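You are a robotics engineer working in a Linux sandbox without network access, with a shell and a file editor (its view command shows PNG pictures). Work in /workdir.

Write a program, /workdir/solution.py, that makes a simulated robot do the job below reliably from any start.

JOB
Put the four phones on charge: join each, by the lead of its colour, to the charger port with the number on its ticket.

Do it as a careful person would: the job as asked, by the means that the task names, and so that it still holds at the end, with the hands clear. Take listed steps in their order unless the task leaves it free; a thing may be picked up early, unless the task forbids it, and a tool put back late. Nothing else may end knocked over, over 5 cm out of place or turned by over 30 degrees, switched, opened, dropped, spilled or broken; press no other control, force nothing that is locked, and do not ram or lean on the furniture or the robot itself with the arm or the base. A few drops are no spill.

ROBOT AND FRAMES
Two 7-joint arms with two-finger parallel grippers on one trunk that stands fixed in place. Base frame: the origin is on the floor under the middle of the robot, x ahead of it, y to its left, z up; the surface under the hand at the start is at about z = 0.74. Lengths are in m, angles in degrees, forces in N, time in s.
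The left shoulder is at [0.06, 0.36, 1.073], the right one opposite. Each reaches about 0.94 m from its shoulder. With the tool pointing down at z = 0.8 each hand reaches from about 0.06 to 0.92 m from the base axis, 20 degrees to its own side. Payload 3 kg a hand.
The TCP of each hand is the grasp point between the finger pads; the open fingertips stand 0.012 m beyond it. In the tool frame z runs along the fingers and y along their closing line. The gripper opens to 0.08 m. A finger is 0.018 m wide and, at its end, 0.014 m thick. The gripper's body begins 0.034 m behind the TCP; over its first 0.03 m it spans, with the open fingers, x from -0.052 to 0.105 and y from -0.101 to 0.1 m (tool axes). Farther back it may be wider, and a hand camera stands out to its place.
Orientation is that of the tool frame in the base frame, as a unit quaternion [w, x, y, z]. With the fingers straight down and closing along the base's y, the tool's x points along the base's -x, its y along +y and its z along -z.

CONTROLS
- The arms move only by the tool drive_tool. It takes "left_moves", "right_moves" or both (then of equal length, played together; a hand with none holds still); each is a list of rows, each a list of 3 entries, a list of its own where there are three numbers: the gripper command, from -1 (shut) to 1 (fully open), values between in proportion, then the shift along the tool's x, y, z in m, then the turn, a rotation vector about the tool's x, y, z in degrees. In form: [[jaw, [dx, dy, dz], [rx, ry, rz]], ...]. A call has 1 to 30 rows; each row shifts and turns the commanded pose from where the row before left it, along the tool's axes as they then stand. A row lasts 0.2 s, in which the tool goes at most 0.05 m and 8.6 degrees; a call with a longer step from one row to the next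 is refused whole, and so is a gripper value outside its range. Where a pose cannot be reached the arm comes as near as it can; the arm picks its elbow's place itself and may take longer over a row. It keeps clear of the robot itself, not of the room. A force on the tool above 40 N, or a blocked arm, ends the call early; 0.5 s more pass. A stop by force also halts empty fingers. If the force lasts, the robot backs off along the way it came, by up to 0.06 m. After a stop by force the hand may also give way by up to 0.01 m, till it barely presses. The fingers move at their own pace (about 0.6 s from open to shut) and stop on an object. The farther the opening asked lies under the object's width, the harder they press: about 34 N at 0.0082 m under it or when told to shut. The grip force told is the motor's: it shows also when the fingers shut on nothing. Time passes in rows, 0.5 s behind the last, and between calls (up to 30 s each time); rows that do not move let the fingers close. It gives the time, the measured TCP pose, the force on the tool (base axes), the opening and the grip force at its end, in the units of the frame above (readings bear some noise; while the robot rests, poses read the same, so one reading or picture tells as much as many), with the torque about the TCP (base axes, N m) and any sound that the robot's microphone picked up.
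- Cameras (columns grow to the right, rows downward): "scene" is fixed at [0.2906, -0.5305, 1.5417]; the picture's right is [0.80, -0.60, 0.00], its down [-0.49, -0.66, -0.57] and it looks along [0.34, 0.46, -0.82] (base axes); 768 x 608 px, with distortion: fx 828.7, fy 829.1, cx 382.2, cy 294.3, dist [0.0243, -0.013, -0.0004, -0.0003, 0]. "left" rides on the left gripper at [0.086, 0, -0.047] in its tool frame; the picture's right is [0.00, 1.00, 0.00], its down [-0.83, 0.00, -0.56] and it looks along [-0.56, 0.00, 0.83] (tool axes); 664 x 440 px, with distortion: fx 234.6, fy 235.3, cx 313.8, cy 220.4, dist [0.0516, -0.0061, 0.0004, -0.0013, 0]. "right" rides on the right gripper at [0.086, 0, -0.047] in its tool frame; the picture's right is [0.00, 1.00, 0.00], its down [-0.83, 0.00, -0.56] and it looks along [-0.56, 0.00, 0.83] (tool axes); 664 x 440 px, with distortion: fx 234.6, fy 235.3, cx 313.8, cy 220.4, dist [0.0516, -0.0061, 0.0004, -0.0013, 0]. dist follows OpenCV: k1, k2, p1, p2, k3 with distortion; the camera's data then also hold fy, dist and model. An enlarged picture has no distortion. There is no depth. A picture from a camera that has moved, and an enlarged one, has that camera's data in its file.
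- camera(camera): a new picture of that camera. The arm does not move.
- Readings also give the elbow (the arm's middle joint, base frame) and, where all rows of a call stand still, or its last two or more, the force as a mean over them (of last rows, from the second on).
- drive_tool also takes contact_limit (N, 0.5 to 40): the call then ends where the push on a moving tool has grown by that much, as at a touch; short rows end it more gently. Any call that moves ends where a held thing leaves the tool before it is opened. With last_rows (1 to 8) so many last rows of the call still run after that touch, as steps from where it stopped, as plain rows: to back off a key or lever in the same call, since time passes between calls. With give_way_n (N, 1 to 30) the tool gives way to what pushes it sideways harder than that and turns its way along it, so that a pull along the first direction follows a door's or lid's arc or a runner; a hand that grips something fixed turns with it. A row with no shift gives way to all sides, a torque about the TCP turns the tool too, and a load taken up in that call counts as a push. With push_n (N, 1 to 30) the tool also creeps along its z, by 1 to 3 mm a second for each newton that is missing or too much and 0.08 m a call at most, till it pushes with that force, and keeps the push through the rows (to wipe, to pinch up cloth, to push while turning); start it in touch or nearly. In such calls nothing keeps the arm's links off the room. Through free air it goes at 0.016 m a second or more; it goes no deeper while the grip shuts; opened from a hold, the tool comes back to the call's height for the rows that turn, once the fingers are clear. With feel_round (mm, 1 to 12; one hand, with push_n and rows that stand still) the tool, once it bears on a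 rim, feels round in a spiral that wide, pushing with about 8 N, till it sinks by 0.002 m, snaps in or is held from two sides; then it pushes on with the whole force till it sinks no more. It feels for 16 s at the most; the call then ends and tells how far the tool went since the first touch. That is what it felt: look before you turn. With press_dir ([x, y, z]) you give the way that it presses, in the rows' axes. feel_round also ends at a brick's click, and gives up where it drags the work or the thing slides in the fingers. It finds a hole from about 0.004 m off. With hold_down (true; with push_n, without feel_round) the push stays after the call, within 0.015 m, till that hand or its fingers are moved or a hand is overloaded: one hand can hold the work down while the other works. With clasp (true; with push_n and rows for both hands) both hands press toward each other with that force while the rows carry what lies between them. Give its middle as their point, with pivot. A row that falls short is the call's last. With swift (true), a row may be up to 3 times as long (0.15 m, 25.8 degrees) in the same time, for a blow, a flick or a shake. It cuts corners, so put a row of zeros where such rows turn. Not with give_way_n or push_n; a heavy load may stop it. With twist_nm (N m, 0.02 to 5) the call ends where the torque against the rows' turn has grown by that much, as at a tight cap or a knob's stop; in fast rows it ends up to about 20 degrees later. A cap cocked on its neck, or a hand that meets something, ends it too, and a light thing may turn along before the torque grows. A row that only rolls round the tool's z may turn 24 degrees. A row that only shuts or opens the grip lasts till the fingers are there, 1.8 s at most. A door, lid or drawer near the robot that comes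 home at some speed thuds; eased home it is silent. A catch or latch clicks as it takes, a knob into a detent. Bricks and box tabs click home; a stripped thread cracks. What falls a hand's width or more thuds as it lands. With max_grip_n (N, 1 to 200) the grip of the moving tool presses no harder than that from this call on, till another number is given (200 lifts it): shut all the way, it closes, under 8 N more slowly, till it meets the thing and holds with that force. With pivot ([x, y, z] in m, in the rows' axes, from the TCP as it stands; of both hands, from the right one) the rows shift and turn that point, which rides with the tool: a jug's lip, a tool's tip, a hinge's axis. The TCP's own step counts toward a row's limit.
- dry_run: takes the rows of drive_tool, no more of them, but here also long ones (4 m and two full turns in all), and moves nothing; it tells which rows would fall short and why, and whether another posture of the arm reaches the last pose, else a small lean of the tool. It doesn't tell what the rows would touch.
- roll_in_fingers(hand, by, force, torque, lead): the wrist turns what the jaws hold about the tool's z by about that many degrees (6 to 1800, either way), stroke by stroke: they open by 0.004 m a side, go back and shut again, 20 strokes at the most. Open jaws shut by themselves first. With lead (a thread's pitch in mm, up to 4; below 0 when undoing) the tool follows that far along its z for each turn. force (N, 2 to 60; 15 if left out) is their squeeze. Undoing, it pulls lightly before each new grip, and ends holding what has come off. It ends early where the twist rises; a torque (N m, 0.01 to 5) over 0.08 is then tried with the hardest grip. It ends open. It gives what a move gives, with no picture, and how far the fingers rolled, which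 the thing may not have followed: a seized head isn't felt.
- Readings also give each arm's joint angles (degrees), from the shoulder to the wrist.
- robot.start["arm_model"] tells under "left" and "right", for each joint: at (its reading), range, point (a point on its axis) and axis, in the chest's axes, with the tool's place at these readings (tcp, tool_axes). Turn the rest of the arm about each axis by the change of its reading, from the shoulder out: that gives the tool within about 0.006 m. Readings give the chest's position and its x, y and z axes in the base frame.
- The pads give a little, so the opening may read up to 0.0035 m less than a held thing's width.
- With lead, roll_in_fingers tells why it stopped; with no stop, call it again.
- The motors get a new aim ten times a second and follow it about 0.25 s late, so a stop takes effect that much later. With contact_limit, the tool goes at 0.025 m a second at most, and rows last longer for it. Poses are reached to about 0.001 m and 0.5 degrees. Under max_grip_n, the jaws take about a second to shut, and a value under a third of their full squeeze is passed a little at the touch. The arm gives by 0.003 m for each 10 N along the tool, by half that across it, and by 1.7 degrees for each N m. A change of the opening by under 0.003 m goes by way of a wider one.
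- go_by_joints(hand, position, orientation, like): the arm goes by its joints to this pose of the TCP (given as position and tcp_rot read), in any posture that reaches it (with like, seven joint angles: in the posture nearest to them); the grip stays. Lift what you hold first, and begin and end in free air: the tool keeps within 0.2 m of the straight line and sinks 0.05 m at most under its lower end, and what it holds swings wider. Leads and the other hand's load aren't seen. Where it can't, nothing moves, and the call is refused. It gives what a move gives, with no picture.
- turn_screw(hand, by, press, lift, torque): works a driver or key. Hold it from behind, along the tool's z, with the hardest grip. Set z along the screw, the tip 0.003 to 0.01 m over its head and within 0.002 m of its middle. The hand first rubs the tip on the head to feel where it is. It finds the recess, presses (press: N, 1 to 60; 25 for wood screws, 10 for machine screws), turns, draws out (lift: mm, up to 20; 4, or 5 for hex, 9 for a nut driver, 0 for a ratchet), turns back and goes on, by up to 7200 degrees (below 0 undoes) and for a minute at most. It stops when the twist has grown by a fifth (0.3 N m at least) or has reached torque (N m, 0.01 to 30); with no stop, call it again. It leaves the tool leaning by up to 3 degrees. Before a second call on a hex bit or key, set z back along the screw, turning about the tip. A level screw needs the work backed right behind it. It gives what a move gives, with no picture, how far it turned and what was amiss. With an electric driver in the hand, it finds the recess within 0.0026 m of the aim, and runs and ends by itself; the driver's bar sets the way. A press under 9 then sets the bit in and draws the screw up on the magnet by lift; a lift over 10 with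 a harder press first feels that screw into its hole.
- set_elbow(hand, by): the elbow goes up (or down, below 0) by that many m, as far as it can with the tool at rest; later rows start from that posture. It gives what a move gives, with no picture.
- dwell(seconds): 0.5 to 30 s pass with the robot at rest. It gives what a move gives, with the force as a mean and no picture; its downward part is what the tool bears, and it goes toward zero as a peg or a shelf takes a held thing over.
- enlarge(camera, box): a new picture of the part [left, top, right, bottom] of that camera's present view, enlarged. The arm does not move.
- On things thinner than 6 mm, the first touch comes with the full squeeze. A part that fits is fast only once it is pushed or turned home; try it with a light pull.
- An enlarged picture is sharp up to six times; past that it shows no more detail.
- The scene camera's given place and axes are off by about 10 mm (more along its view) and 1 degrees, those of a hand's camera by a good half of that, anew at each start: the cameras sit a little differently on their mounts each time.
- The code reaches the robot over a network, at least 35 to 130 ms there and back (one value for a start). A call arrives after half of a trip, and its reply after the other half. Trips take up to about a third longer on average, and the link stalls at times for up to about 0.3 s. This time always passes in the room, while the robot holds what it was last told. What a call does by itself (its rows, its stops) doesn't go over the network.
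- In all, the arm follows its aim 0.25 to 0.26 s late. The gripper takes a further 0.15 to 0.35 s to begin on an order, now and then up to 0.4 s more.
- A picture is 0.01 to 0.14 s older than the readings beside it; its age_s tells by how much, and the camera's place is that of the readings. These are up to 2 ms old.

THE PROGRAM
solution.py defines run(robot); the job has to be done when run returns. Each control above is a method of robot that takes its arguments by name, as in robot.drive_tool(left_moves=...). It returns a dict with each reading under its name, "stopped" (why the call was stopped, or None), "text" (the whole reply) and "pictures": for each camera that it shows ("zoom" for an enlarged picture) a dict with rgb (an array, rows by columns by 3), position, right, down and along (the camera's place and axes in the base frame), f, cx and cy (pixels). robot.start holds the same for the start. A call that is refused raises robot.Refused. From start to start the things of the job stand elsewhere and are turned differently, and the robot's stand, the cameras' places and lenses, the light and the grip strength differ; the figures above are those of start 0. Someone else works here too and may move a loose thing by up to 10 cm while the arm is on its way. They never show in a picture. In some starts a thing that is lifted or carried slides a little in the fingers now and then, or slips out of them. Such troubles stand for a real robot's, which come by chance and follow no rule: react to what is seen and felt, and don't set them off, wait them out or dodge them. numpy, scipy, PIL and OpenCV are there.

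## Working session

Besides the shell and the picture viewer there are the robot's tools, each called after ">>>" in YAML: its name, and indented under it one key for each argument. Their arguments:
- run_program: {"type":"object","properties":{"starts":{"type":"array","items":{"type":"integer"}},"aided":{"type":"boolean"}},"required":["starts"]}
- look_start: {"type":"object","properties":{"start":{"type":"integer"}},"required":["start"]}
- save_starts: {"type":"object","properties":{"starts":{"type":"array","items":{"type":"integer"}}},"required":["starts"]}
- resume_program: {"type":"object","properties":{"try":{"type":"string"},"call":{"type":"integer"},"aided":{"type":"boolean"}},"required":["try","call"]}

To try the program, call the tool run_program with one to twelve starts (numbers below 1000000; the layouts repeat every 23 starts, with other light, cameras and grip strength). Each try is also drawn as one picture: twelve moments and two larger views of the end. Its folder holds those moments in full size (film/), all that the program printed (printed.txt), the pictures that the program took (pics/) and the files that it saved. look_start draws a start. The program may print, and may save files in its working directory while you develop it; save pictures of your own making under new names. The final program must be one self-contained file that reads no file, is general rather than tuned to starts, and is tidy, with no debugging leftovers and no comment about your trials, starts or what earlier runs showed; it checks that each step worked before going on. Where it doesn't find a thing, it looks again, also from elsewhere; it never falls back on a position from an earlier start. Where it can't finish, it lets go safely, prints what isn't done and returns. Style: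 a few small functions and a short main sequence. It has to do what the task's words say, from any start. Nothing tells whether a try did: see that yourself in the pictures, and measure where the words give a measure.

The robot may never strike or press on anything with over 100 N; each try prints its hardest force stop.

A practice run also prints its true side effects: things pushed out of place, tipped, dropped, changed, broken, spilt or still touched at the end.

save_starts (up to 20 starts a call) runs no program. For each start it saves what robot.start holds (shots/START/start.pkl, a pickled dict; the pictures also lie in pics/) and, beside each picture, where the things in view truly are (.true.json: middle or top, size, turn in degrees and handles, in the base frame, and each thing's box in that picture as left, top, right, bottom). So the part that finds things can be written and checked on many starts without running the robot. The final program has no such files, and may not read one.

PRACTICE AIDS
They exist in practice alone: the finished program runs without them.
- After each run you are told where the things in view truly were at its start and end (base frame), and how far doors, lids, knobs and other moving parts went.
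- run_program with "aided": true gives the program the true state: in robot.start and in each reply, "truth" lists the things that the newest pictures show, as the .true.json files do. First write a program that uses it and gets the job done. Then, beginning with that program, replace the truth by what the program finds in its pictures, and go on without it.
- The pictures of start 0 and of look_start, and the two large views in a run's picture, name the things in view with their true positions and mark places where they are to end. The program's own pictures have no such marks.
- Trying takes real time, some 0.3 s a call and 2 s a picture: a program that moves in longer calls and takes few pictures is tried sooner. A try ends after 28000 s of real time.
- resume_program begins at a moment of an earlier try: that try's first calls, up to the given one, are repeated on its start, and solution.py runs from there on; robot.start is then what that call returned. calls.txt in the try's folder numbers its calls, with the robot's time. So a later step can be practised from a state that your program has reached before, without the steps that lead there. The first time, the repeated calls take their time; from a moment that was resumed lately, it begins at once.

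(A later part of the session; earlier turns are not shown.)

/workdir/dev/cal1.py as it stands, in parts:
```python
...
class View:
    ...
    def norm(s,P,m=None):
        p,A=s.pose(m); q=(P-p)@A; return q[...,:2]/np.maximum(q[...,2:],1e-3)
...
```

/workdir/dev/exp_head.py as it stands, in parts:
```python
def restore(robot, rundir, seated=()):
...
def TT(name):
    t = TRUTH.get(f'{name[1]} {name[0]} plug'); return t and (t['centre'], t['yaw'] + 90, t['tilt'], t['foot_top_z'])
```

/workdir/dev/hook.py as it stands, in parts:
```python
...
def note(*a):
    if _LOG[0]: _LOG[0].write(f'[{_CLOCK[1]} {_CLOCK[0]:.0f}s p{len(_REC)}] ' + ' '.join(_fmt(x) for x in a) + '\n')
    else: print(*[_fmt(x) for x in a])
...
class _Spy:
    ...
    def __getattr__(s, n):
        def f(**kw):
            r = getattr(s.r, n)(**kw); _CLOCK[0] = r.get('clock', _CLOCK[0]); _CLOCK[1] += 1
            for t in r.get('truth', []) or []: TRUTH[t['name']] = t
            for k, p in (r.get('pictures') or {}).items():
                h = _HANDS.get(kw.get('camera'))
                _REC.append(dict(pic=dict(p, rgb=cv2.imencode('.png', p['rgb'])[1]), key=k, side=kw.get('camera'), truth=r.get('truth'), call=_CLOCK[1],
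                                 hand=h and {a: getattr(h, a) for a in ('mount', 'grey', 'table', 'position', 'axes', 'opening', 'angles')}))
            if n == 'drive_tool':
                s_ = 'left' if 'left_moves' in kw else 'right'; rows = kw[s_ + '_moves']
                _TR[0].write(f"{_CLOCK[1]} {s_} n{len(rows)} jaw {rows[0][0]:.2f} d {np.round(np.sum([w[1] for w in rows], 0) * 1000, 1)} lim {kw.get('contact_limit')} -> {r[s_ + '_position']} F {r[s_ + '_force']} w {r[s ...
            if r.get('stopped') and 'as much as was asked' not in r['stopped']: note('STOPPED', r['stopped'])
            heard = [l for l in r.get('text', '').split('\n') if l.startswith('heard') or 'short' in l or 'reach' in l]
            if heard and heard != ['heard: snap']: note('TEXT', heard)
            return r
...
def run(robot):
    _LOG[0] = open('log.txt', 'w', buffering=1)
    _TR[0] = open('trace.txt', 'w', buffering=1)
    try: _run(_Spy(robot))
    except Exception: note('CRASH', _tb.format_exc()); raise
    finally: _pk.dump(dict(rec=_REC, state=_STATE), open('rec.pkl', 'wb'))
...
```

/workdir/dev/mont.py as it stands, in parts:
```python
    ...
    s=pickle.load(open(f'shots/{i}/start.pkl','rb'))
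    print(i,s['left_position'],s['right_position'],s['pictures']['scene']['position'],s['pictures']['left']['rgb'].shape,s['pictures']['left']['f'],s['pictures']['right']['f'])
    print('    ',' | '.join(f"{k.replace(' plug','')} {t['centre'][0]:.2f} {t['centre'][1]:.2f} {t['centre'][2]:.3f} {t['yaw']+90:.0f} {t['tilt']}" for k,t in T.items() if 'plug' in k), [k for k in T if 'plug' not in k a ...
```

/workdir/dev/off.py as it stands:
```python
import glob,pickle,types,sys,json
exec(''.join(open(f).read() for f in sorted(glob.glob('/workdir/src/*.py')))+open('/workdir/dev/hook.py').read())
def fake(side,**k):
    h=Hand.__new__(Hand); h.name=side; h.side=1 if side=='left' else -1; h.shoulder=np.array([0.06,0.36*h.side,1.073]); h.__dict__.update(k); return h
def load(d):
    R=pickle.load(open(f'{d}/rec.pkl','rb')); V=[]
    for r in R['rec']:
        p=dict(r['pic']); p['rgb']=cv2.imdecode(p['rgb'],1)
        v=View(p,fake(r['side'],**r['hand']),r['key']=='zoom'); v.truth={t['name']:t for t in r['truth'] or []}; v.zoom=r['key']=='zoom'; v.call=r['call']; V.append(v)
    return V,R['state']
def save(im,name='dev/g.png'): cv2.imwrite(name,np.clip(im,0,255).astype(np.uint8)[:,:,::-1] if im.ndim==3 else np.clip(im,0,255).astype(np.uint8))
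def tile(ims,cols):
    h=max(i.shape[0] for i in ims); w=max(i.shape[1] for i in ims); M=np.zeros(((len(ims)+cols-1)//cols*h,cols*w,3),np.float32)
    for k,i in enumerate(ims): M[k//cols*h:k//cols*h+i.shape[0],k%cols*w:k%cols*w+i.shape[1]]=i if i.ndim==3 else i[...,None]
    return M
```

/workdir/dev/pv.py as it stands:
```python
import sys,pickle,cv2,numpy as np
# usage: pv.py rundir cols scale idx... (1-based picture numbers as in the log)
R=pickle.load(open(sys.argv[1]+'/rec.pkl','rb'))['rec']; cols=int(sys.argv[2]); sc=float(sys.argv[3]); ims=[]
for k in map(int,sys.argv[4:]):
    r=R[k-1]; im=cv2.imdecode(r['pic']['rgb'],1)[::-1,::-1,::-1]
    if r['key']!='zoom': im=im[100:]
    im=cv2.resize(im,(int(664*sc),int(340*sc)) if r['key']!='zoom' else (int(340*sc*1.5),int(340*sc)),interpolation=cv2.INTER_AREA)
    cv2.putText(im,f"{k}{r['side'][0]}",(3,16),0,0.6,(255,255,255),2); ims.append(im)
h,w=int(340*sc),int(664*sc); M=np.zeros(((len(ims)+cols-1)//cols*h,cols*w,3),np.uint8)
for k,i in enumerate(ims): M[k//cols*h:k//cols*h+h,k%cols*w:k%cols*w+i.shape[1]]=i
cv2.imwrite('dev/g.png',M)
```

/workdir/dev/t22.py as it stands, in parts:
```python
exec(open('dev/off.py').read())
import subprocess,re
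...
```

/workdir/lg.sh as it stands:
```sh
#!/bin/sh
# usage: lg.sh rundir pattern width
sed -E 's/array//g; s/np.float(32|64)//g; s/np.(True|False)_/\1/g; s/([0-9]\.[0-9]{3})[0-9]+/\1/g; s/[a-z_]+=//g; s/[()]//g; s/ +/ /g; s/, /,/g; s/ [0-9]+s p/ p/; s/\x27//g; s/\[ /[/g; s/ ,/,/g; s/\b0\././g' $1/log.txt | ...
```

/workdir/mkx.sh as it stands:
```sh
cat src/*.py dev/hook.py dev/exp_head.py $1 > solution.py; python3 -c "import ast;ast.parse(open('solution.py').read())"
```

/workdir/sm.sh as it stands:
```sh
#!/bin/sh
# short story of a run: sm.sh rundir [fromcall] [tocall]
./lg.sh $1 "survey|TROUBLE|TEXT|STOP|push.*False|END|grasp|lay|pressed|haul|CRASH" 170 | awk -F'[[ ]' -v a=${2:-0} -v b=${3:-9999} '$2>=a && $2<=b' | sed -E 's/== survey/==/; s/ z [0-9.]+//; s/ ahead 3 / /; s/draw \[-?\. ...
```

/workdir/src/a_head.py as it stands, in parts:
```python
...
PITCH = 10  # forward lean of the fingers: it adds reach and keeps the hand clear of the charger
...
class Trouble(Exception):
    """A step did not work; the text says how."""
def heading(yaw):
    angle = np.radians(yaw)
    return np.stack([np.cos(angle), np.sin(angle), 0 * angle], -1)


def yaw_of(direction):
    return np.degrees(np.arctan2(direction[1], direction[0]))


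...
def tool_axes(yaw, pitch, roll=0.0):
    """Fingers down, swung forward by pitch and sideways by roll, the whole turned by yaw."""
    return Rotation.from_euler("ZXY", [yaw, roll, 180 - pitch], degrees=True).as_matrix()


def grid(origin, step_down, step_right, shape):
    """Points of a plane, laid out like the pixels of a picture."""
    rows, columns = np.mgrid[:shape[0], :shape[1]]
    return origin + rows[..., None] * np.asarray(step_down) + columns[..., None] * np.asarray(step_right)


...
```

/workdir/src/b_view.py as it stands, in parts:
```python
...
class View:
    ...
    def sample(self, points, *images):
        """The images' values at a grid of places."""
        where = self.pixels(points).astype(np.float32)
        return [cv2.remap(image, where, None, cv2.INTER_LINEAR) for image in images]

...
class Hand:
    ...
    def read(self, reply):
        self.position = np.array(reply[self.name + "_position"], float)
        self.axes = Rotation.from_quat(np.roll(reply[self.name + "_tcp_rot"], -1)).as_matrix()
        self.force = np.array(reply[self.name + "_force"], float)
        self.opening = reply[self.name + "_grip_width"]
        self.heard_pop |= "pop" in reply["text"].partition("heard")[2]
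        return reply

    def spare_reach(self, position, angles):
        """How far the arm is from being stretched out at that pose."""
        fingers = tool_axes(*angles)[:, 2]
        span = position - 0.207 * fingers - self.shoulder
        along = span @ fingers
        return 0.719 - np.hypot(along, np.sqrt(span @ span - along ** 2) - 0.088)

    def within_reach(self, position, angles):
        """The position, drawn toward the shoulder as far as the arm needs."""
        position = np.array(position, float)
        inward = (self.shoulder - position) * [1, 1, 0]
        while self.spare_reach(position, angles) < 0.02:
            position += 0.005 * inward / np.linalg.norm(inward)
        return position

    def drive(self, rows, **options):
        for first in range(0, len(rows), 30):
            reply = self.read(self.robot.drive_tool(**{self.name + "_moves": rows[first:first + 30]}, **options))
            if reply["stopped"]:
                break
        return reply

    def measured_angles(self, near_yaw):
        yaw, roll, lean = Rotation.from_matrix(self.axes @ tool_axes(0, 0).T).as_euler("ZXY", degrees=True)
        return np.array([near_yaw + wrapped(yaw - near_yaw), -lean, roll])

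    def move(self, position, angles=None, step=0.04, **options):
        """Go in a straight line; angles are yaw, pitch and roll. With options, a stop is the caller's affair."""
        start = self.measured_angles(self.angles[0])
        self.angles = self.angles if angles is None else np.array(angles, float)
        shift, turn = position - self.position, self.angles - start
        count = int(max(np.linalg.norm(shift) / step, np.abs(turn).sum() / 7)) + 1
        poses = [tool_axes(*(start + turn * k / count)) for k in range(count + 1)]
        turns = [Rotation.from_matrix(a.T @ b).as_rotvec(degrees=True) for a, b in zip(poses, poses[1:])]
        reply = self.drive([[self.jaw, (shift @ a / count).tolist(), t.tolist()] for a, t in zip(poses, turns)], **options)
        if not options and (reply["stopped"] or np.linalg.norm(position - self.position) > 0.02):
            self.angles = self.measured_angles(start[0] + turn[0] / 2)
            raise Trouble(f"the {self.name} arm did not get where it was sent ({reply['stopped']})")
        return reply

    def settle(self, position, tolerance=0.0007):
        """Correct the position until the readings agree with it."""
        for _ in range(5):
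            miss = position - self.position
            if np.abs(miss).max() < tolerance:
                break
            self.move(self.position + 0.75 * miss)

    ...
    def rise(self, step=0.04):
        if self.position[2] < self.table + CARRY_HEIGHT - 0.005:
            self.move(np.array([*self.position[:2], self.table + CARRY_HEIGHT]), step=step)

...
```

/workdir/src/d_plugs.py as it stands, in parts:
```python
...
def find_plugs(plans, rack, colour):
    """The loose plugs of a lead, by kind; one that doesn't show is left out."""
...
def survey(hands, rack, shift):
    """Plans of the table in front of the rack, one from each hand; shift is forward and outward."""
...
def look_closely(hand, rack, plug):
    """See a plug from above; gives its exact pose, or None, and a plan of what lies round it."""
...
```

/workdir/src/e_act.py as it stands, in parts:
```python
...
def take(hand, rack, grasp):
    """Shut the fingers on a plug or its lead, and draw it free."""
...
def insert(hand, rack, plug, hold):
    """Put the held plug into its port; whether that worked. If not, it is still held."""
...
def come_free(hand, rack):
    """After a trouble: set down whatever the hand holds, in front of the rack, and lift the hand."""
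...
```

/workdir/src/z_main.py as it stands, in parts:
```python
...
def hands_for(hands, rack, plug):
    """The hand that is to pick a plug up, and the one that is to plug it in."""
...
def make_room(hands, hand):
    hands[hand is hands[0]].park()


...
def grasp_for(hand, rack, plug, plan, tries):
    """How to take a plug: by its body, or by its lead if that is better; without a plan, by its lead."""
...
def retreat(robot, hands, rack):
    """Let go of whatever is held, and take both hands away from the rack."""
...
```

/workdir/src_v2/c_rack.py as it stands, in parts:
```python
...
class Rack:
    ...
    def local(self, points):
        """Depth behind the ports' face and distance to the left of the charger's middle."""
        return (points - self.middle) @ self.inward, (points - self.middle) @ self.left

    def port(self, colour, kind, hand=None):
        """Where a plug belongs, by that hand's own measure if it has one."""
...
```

```bash
cd /workdir && sed -n '/^13[3-9] /p;/^14[0-1] /p;/^18[4-6] /p' runs/015_start10/trace.txt | cut -c1-190; sed -n '/^29[0-9] /p' runs/015_start10/trace.txt | cut -c1-190; ./lg.sh runs/015_start10 "hold|down|close" 170 | awk -F'[[ ]' '($2>=131 && $2<=182) || ($2>276 && $2<300)'; grep -o "right_joint.*" runs/015_start10/printed.txt | head -2; python dev/pv.py runs/015_start20 2 0.8 21 25 28 26; python - <<'EOF'
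import cv2
a=cv2.imread('/workdir/dev/g.png'); import glob
print(sorted(glob.glob('/workdir/runs/015_start20/path*'))[:3])
EOF
```

```text
133 right n8 jaw 1.00 d [-41.2 288.5  72.1] lim None -> [0.6927, 0.0482, 0.8524] F [0.4, 0.2, 1.3] w 0.0801 
136 right n9 jaw -0.43 d [34.1 21.5  8.2] lim None -> [0.6653, 0.0782, 0.8436] F [-0.7, 0.5, 0.3] w 0.0227 
137 right n4 jaw -0.43 d [10.4 -0.2 59.1] lim None -> [0.6662, 0.0788, 0.7841] F [-1.0, -0.7, 0.9] w 0.0227 
138 right n1 jaw -0.43 d [ 3.7 -1.1 19.1] lim None -> [0.6648, 0.0777, 0.7653] F [0.2, -0.6, 0.1] w 0.0227 
139 right n4 jaw -0.43 d [ 1.9  0.6 11.5] lim 5 -> [0.6645, 0.0784, 0.7567] F [0.4, 0.6, 1.4] w 0.0227 stopped in row 4 (right hand): the force on the tool changed by as muc
140 right n3 jaw -0.43 d [-15.2   0.  -86.4] lim None -> [0.6655, 0.0766, 0.8446] F [0.7, -0.6, 0.9] w 0.0227 
141 right n14 jaw -0.43 d [ -23.5 -524.8 -147.3] lim None -> [0.4968, -0.4281, 0.998] F [-1.2, -1.4, 0.4] w 0.0227 
184 left n7 jaw -0.54 d [123.  218.7 -65.2] lim None -> [0.4995, 0.4278, 1.0006] F [-0.4, 0.4, -0.4] w 0.019 
185 right n9 jaw -0.43 d [-81.6 339.9  69. ] lim None -> [0.6771, -0.0162, 0.8649] F [0.3, -0.6, 0.4] w 0.0227 
186 right n12 jaw -0.43 d [ 188.1 -413.7 -119.1] lim None -> [0.4991, -0.4287, 1.0019] F [0.0, -0.3, 0.4] w 0.0227 
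291 right n4 jaw -1.00 d [-72.2  -1.3 -24. ] lim None -> [0.7251, -0.0943, 0.8374] F [-0.2, 0.4, 0.0] w 0.0155 
292 right n3 jaw -1.00 d [ 3.2  0.  35.9] lim None -> [0.7272, -0.0946, 0.8002] F [-0.2, -0.8, 0.4] w 0.0155 
293 right n1 jaw -1.00 d [-0.3  0.2 -0.9] lim None -> [0.7273, -0.0944, 0.8015] F [-1.2, -0.6, 0.3] w 0.0155 
294 right n12 jaw -1.00 d [-22.7   0.    3.5] lim 18 -> [0.7485, -0.0934, 0.8008] F [-5.0, 0.3, 2.0] w 0.0156 
295 right n5 jaw -1.00 d [20.8 -0.9 -3.8] lim None -> [0.7294, -0.0954, 0.8015] F [0.0, 0.0, -0.1] w 0.0155 
296 right n3 jaw -1.00 d [ -0.6   1.1 -35.3] lim None -> [0.7241, -0.0942, 0.8363] F [-0.2, -0.3, -0.3] w 0.0155 
297 right n4 jaw -1.00 d [73.6 -0.2 16.9] lim None -> [0.649, -0.0943, 0.8218] F [0.2, 0.0, 0.2] w 0.0155 
[135 p31] close Plugred,wide,[.669,.075,.743],-36.0,.091,False [.09,.31] TRUE,[.6,-.1,.581],.0,90,[.74,.748]
[139 p31] down [-.787 .311 3.101 ] [.4 .6 1.4] True
[139 p31] TROUBLE the fingers came down on something
[152 p34] close Plugred,wide,[.669,.074,.743],-36.0,.090,False [.09,.32] TRUE,[.7,.2,.581],.0,90,[.74,.748]
[156 p34] down [.185 .975 2.701 ] [-.8 .8 4.1] False
[156 p34] TROUBLE the fingers came down on something
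[169 p37] close Plugred,wide,[.669,.075,.743],-36.0,.092,False [.09,.31] TRUE,[.5,.,.581],1.0,90,[.74,.748]
[174 p37] down [.385 .375 3.401 ] [-.6 .5 1.9] True
[174 p37] TROUBLE the fingers came down on something
[280 p56] close Pluggreen,wide,[.743,-.185,.743],4.5,.084,False [.08,.46,.29,.48] TRUE,[.7,.7,.581],.5,90,[.74,.748]
[284 p56] down [.388 .210 .174] [.3 .6 -.8] False
[290 p57] hold [-2.416 15.854 8.792] from [-3.035 12.333 17. ] 1.271 TRUE,[.900,.049,16.467],17,.0
[299 p58] hold [-1.691 14.471 -9.509] from [-2.416 15.854 8.792] 3.612 TRUE,[3.018,-.498,17.414],3,.0
['/workdir/runs/015_start20/path_026.jpg', '/workdir/runs/015_start20/path_030.jpg', '/workdir/runs/015_start20/path_034.jpg']
```

View /workdir/dev/g.png

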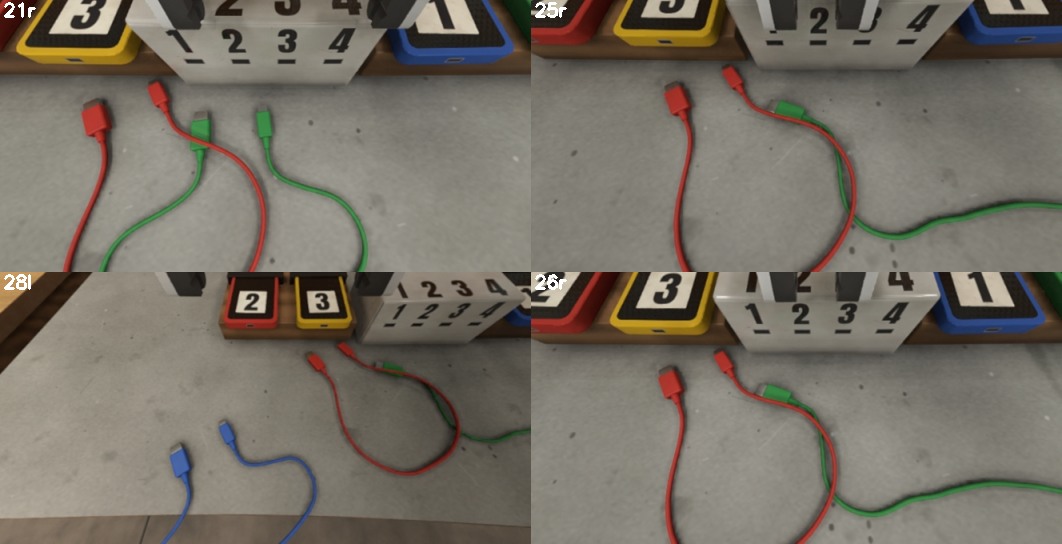

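```bash
cd /workdir && ./sm.sh runs/015_start1 | head -16 | cut -c1-200;  ./sm.sh runs/015_start3 | sed -n 8,22p | cut -c1-200; python - <<'EOF'
import pickle,numpy as np,cv2
s=pickle.load(open('/workdir/shots/0/start.pkl','rb'))
print([j['range'] for j in s['arm_model']['right']['joints']] if isinstance(s['arm_model']['right'],dict) and 'joints' in s['arm_model']['right'] else str(s['arm_model']['right'])[:600])
ims=[]
for n in range(23):
    s=pickle.load(open(f'/workdir/shots/{n}/start.pkl','rb')); acc=None
    X,Y=np.mgrid[0.84:0.50:-0.002,0.46:-0.56:-0.002]; P=np.stack([X,Y,0*X+.743],-1)
    p=s['pictures']['scene']; R=np.array([p['right'],p['down'],p['along']]); L=(P-p['position'])@R.T
    uv=(L[...,:2]/L[...,2:]*p['f']+[p['cx'],p['cy']]).astype(np.float32); im=cv2.remap(p['rgb'],uv,None,1)
    cv2.putText(im,str(n),(2,14),0,.5,(255,255,255),2); ims.append(im)
ims.append(0*im)
cv2.imwrite('/workdir/dev/g.png',np.vstack([np.hstack(ims[i:i+3]) for i in range(0,24,3)])[:,:,::-1])
EOF
```

```text
[64 p20] == red 0 blue [w,[-92,254],6,.16,n,[-85,198],8,.18] | l blue,w 0 [6 10 ] True | lay [-120 360]
[86 p23] == red 0 blue [w,[-118,362],32,.15,n,[-83,201],-8,.19] | r blue,n 0 [-8 10 ] True | lay [-180 305]
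[108 p26] == red 0 [w,[-105,158],-16,.15,n,[-60,61],-34,.16] | l red,n 5 [-33 17 ] ahead 6 True
[136 p30] == red 0 [w,[-106,159],-15,.21] | r red,w 8 [-10 10 ] draw [-34 6] True | TEXT [heard: pop] | pressed red,n False .000 [-.210 .585 -.184]
[185 p36] == red 0 blue [w,[-123,326],93,.18,n,[-120,159],81,.18] | l blue,w 6 [82 10 ] True | lay [-120 375]
[208 p39] == red 0 blue [w,[-86,316],-16,.17,n,[-105,185],72,.25] | l blue,w 0 [-9 10 ] True | lay [-120 360]
[229 p42] == red 0 [n,[-14,62],68,.2] | TROUBLE cant get at the plug or its lead
[244 p46] == red 1 [n,[-14,62],69,.2] | TROUBLE cant get at the plug or its lead
[259 p50] == red 2 [n,[-14,62],68,.19] | TROUBLE cant get at the plug or its lead
[274 p54] == red 3 [n,[-13,60],74,.21] | TROUBLE cant get at the plug or its lead
[289 p58] == red 4 [n,[-16,65],57,.23] | TROUBLE cant get at the plug or its lead
[304 p62] == red 5 [n,[-12,63],84,.27] | TROUBLE cant get at the plug or its lead
[319 p66] == red 6 [n,[-15,59],74,.18] | TROUBLE cant get at the plug or its lead
[334 p70] == red 7 [n,[-14,62],68,.2] | TROUBLE cant get at the plug or its lead
[349 p74] == green 0 yellow [w,[-112,-270],-18,.22,n,[-127,-323],-15,.21] | r yellow,n 0 [-17 10 ] True | lay [-120 -360]
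[224 p42] == yellow 0 [w,[-1,-351],32,.16,n,[29,-398],32,.18] | r yellow,w 0 [31 10 ] True
[253 p46] == yellow 0 [n,[-56,-271],-74,.3] | r yellow,n 49 [-33 10 ] ahead 44 draw [-31 57] False | lay [-170 -60] | TEXT [heard: pop] | pressed green,n False .000 [.251 -1.342 .459]
[309 p55] == green 0 [n,[-180,-137],-27,.19] | r green,n 0 [-30 10 ] True
[336 p59] == yellow 1 [n,[-113,-86],72,.2] | l yellow,n 18 [60 10 ] True | push [-12.222 -.479 .882] [.477 -.179 -.317] False [-2.3 -.3 -1.2] | lay [-180 -60]
[371 p64] == yellow 2 [n,[-165,-60],22,.21] | TROUBLE cant get at the plug or its lead
[386 p68] == yellow 3 [n,[-165,-60],26,.25] | TROUBLE cant get at the plug or its lead
[401 p72] == yellow 4 [n,[-166,-60],26,.35] | TROUBLE cant get at the plug or its lead
[416 p76] == yellow 5 [n,[-165,-61],22,.24] | TROUBLE cant get at the plug or its lead
[431 p80] == yellow 6 [n,[-164,-69],-154,.39] | TROUBLE cant get at the plug or its lead
[446 p84] == yellow 7 [n,[-165,-60],24,.28] | TROUBLE cant get at the plug or its lead
[461 p88] == blue 0 [w,[-171,392],21,.14,n,[-116,321],3,.16] | l blue,n 25 [- 10 ] False | lay [-150 10]
[482 p91] == blue 1 [n,[-149,11],-4,.16] | r blue,n 0 [-5 10 ] True | TROUBLE shut on something other than expected
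[503 p94] == blue 2 [w,[-159,12],164,.49,n,[-148,10],-8,.15] | r blue,n 16 [-4 10 ] True | TROUBLE shut on something other than expected
[525 p97] == blue 3 [w,[-161,10],-172,.5,n,[-149,10],-6,.14] | r blue,n 19 [-4 17 7] ahead 9 True | TROUBLE shut on something other than expected
[546 p100] == blue 4 [n,[-148,7],-10,.13] | r blue,n 32 [-12 10 ] True | TROUBLE shut on something other than expected
{'at': [7.78, -1.66, 4.75, 116.85, 0.15, 64.8, 12.49], 'range': [[-164.0, 164.0], [-99.0, 99.0], [-164.0, 164.0], [6.0, 174.0], [-164.0, 164.0], [-33.0, 179.0], [-209.0, 119.0]], 'point': [[0.06, -0.36, 0.0], [0.06, -0.36, 0.0], [0.0509, -0.3612, 0.3159], [0.1314, -0.3433, 0.3182], [0.505, -0.2605, 0.2294], [0.505, -0.2605, 0.2294], [0.5909, -0.2415, 0.1224]], 'axis': [[0.0, 0.0, 1.0], [-0.1354, 0.9908, 0.0], [-0.0286, -0.0039, 0.9996], [-0.217, 0.9762, -0.0024], [0.8835, 0.1953, -0.4258], [-0.2159, 0.9764, 0.0], [0.0, -0.0001, -1.0]], 'slides': [False, False, False, False, False, False, False
```

View /workdir/dev/g.png

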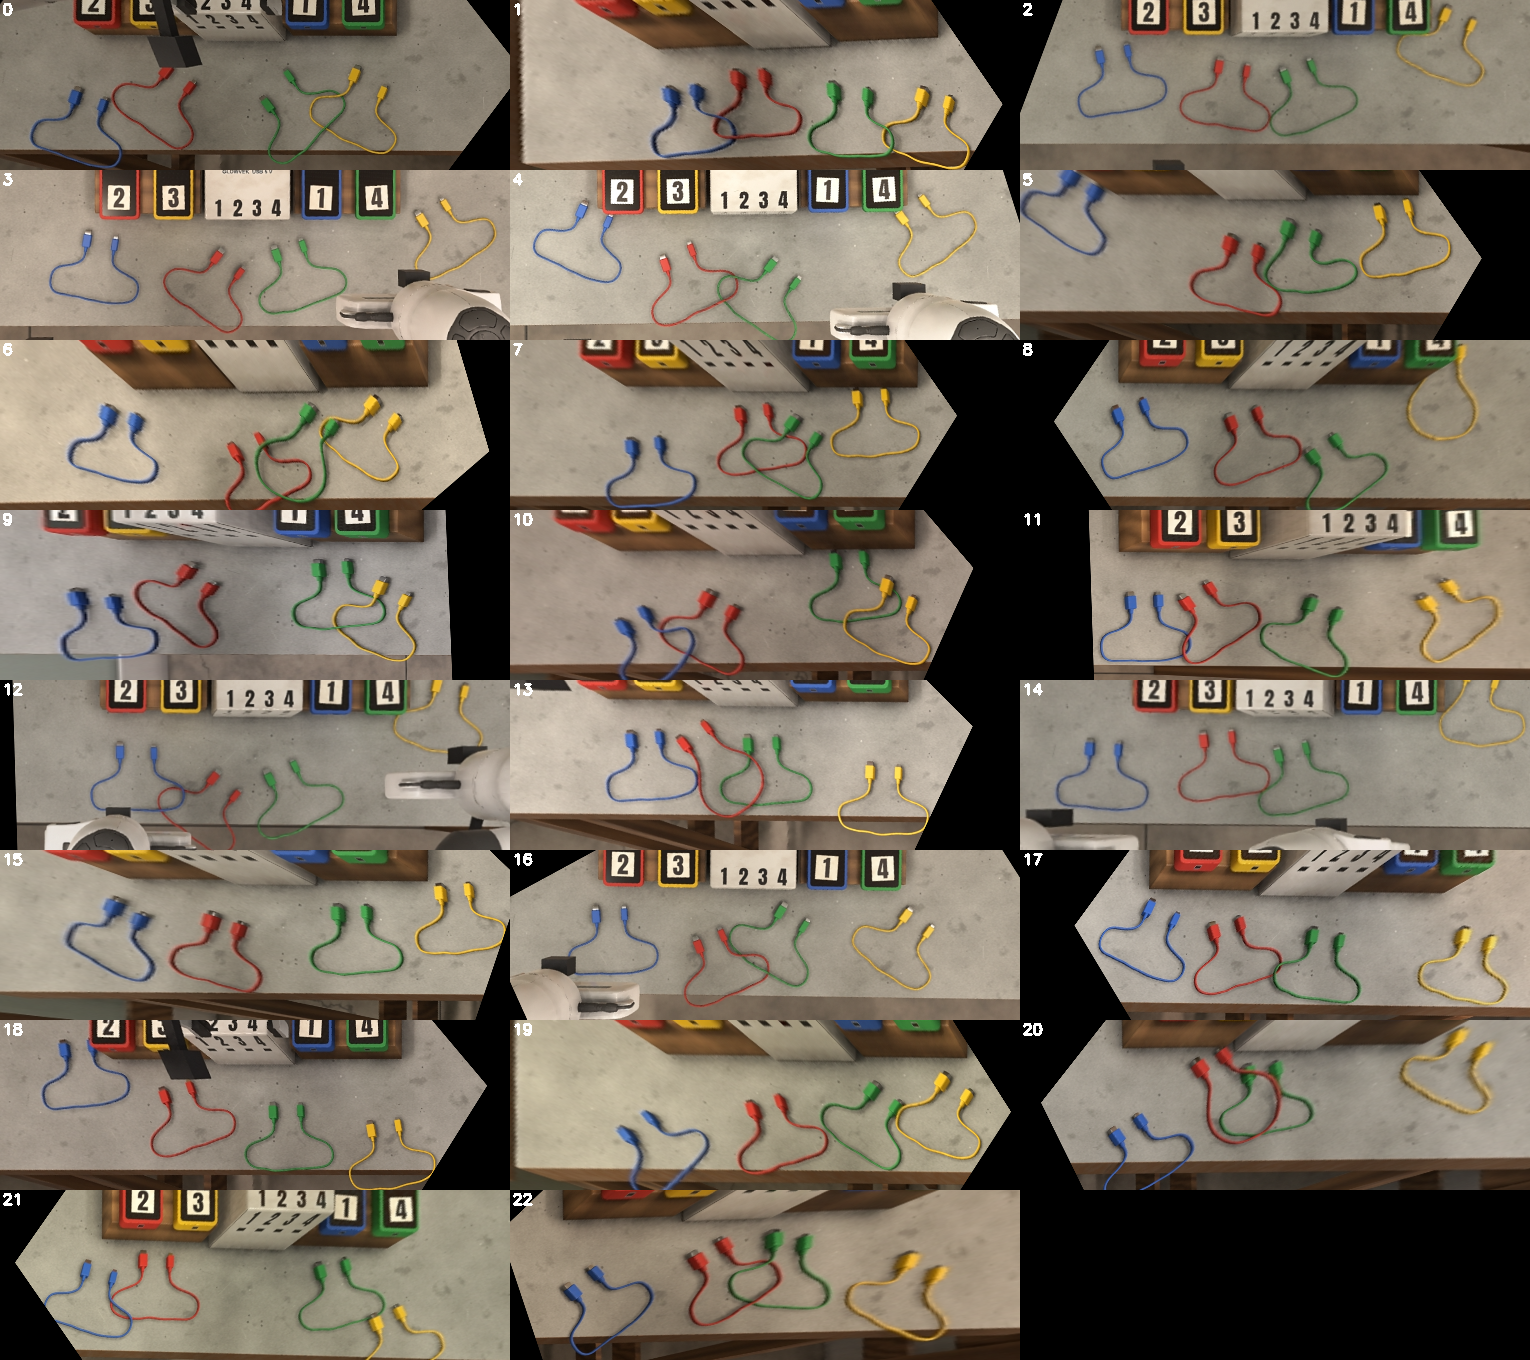

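```bash
cd /workdir && cat > dev/t23.py <<'EOF'
exec(open('dev/off.py').read())
ims=[]
for d,side,y in (('015_start1','left',.05),('015_start1','right',-.31),('015_start0','right',-.21),('015_start10','left',.14),('015_start10','right',-.26),('015_start20','left',.03),('014_start7','left',-.05),('014_start7','right',-.05)):
    V,st=load('runs/'+d); v=[v for v in V[18:20] if v.hand.name==side][0]
    P=grid(np.array([.73,y+.1,.744]),[-.0006,0,0],[0,-.0006,0],(350,334)); im=v.sample(P,v.rgb)[0]; cv2.putText(im,d[4:],(2,14),0,.5,(255,255,255),2); ims.append(im)
save(tile(ims,4))
EOF
python dev/t23.py
```

```text
(no output)
```

View /workdir/dev/g.png

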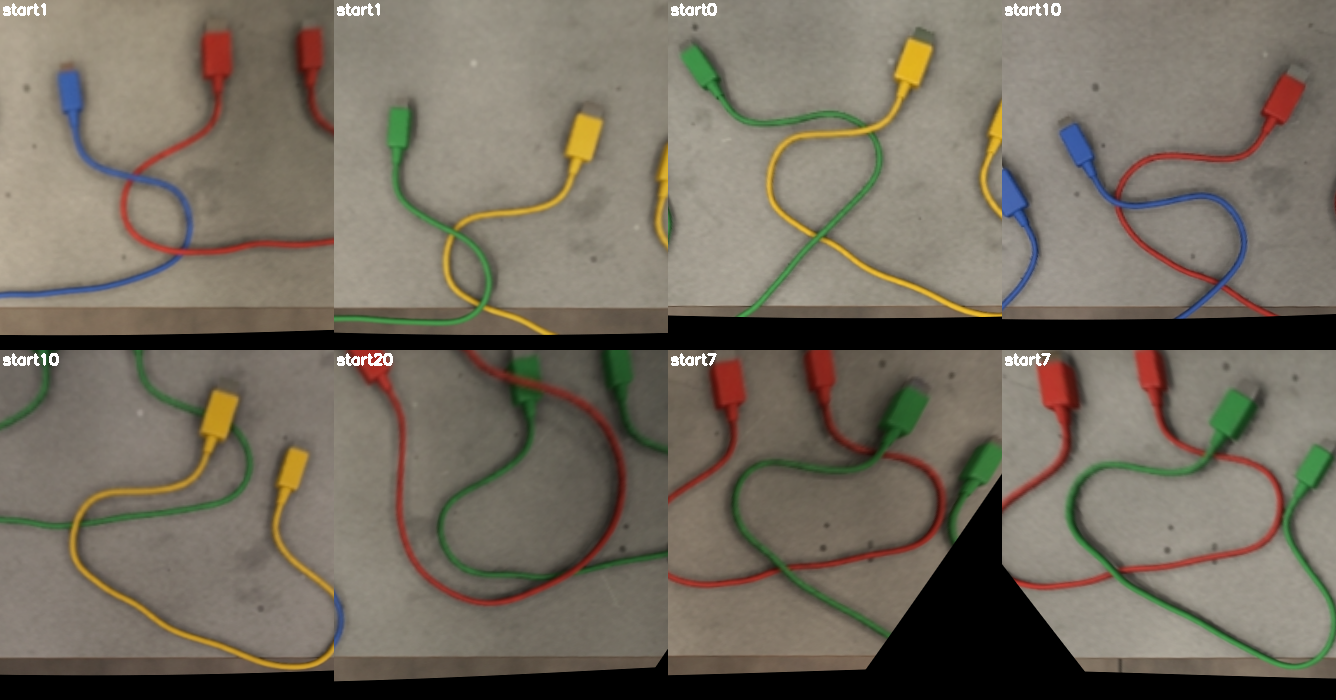

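```bash
cd /workdir && cp -r src src_v3
python - <<'EOF'
def sub(p,pairs):
    s=open(p).read()
    for a,b in pairs:
        assert s.count(a)==1,(p,a,s.count(a))
        s=s.replace(a,b)
    open(p,'w').write(s)
s=open('src/b_view.py').read()
a=s.index('    def move('); b=s.index('    def settle(')
s=s[:a]+'''    def follow(self, waypoints, step=0.04, **options):
        """Go through (position, angles) in straight lines. With options, a stop is the caller's affair."""
        position, angles, rows = self.position, self.measured_angles(self.angles[0]), []
        for goal, goal_angles in waypoints:
            shift, turn = goal - position, goal_angles - angles
            count = int(max(np.linalg.norm(shift) / step, np.abs(turn).sum() / 7)) + 1
            poses = [tool_axes(*(angles + turn * k / count)) for k in range(count + 1)]
            rows += [[self.jaw, (shift @ a / count).tolist(), Rotation.from_matrix(a.T @ b).as_rotvec(degrees=True).tolist()]
                     for a, b in zip(poses, poses[1:])]
            position, angles = goal, np.array(goal_angles, float)
        reply, halfway, self.angles = self.drive(rows, **options), (self.angles[0] + angles[0]) / 2, angles
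        if not options and (reply["stopped"] or np.linalg.norm(position - self.position) > 0.02):
            self.angles = self.measured_angles(halfway)
            raise Trouble(f"the {self.name} arm did not get where it was sent ({reply['stopped']})")
        return reply

    def move(self, position, angles=None, **options):
        """Go in a straight line; angles are yaw, pitch and roll."""
        return self.follow([(position, self.angles if angles is None else angles)], **options)

'''+s[b:]
open('src/b_view.py','w').write(s)
sub('dev/hook.py',[('''w {r[s_ + '_grip_width']} ''','''w {r[s_ + '_grip_width']} J {np.round(r[s_ + '_joint angles']).astype(int)} ''')])
EOF
cat > dev/x2.py <<'EOF'
HANG = 0.42
def high_pose(hand, place, height):
    angles = np.array([yaw_of(place - hand.shoulder), 40, 0])
    return np.array([*(place + 0.03 * heading(angles[0]))[:2], hand.table + height]), angles
def lay_out(robot, hand, rack, spot, end, other):
    depth, left = rack.local(hand.position)
    top, angles = high_pose(hand, rack.middle - 0.13 * rack.inward + left * rack.left, HANG + 0.1)
    hand.move(hand.within_reach(top, angles), angles, step=0.02)
    robot.camera(camera='scene'); note('top', hand.position, TT(other))
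    top, angles = high_pose(hand, spot, HANG + 0.1)
    note('spare', hand.spare_reach(top, angles))
    hand.move(hand.within_reach(top, angles), angles, step=0.015)
    for _ in range(3):
        robot.camera(camera='scene'); note('over', hand.position, spot, TT(other)); robot.dwell(seconds=0.5)
    t = np.linspace(0, 1, 25)[:, None]
    def track(k):
        c = [top, top - k * heading(angles[0]), end - k * rack.inward, end]
        return ((1 - t) ** 3 * c[0] + 3 * t * (1 - t) ** 2 * c[1] + 3 * t * t * (1 - t) * c[2] + t ** 3 * c[3])[:, :2]
    laid = lambda p: np.append(0, np.cumsum(np.linalg.norm(np.diff(p, axis=0), axis=1)))
    k = min(np.arange(0.05, 0.3, 0.01), key=lambda k: abs(laid(track(k))[-1] - (HANG - 0.09)))
    p = track(k); u = laid(p) / laid(p)[-1]
    final = np.array([rack.yaw, PITCH, 0])
    note('k', k, p[:, 0].min())
    hand.follow([(np.array([*xy, hand.table + HANG + (0.09 - HANG) * f]), angles + (final - angles) * f) for xy, f in zip(p[::2], u[::2])], step=0.015)
    robot.camera(camera='scene'); note('laid', TT(other))
def _run(robot):
    hands, rack = restore(robot, '015_start%d' % (0 if abs(robot.start['left_position'][0] - 0.5691) < 0.001 else 1))
    for name, y in ((('red','narrow'), .02), (('green','narrow'), -.03), (('blue','wide'), -.14), (('yellow','wide'), .14)):
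      try:
        other = (name[0], 'wide' if name[1] == 'narrow' else 'narrow')
        for n in (name, other):
            plans = survey(hands, rack, (0, 0))
            plugs = find_plugs(plans, rack, name[0]); note('==', n, TT(n))
            plug = plugs[n[1]]
            hand = hands_for(hands, rack, plug)[0]; make_room(hands, hand)
            plug, plan = look_closely(hand, rack, plug)
            g = grasp_for(hand, rack, plug, plan, 0); note('grasp', g and (round(g.cost), g.angles, g.ahead))
            take(hand, rack, g); hand.rise(step=0.015)
            if n == name:
                lay_out(robot, hand, rack, rack.middle - 0.085 * rack.inward + y * rack.left, rack.port(*n) - 0.11 * rack.inward, other)
            if g.hold is None or not insert(hand, rack, plug, g.hold): come_free(hand, rack)
      except Exception as t:
        note('TROUBLE', repr(t)); retreat(robot, hands, rack)
    retreat(robot, hands, rack); survey(hands, rack, (0, 0))
EOF
sh mkx.sh dev/x2.py
```

```text
(no output)
```

>>> run_program:
  starts: [0,1]
  aided: true

```text
start 0: the program ran to its end; ended at 415 s after 270 calls; force stops 0; side effects: none; picture: runs/016_start0/film.png
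truly, at the start (base frame, m): red charging lead middle [0.616, 0.138, 0.742]; wide red plug middle [0.699, 0.113, 0.744], turned -126.0 degrees; narrow red plug middle [0.665, 0.067, 0.744], turned -126.0 degrees; yellow charging lead middle [0.597, -0.253, 0.743]; wide yellow plug middle [0.691, -0.257, 0.745], turned -111.0 degrees; narrow yellow plug middle [0.656, -0.311, 0.744], turned -113.0 degrees; blue charging lead middle [0.56, 0.287, 0.741]; wide blue plug middle [0.647, 0.289, 0.744], turned -107.0 degrees; narrow blue plug middle [0.63, 0.236, 0.744], turned -107.0 degrees; green charging lead middle [0.594, -0.161, 0.743]; wide green plug middle [0.632, -0.088, 0.744], turned -53.0 degrees; narrow green plug middle [0.688, -0.13, 0.744], turned -56.0 degrees
truly, at the end (base frame, m): red charging lead middle [0.669, 0.061, 0.768]; wide red plug middle [0.747, -0.022, 0.786], turned 90.0 degrees; narrow red plug middle [0.747, 0.206, 0.786], turned -90.0 degrees; yellow charging lead middle [0.618, -0.079, 0.754]; wide yellow plug middle [0.747, -0.058, 0.786], turned 90.0 degrees; narrow yellow plug middle [0.638, 0.007, 0.751], turned 147.0 degrees; blue charging lead middle [0.662, -0.082, 0.757]; wide blue plug middle [0.747, 0.013, 0.786], turned -90.0 degrees; narrow blue plug middle [0.747, -0.183, 0.786], turned -90.0 degrees; green charging lead middle [0.657, -0.194, 0.76]; wide green plug middle [0.747, -0.094, 0.786], turned -90.0 degrees; narrow green plug middle [0.747, -0.287, 0.786], turned -90.0 degrees

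start 1: the program ran to its end; ended at 401 s after 258 calls; force stops 0; side effects: none; picture: runs/016_start1/film.png
truly, at the start (base frame, m): red charging lead middle [0.616, -0.012, 0.743]; wide red plug middle [0.697, 0.021, 0.744], turned -87.0 degrees; narrow red plug middle [0.699, -0.035, 0.744], turned -87.0 degrees; yellow charging lead middle [0.561, -0.364, 0.741]; wide yellow plug middle [0.648, -0.359, 0.744], turned -107.0 degrees; narrow yellow plug middle [0.632, -0.413, 0.744], turned -106.0 degrees; blue charging lead middle [0.589, 0.124, 0.743]; wide blue plug middle [0.667, 0.164, 0.744], turned -83.0 degrees; narrow blue plug middle [0.673, 0.108, 0.745], turned -83.0 degrees; green charging lead middle [0.574, -0.212, 0.743]; wide green plug middle [0.665, -0.179, 0.744], turned -86.0 degrees; narrow green plug middle [0.653, -0.249, 0.744], turned -95.0 degrees
truly, at the end (base frame, m): red charging lead middle [0.669, 0.012, 0.764]; wide red plug middle [0.747, -0.072, 0.786], turned 90.0 degrees; narrow red plug middle [0.747, 0.157, 0.786], turned -90.0 degrees; yellow charging lead middle [0.661, 0.001, 0.781]; wide yellow plug middle [0.747, -0.108, 0.786], turned -90.0 degrees; narrow yellow plug middle [0.747, 0.053, 0.786], turned 90.0 degrees; blue charging lead middle [0.66, -0.134, 0.758]; wide blue plug middle [0.747, -0.036, 0.786], turned -90.0 degrees; narrow blue plug middle [0.747, -0.233, 0.786], turned -90.0 degrees; green charging lead middle [0.639, -0.338, 0.744]; wide green plug middle [0.686, -0.2, 0.745], turned -37.0 degrees; narrow green plug middle [0.751, -0.406, 0.745], turned -93.0 degrees
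```

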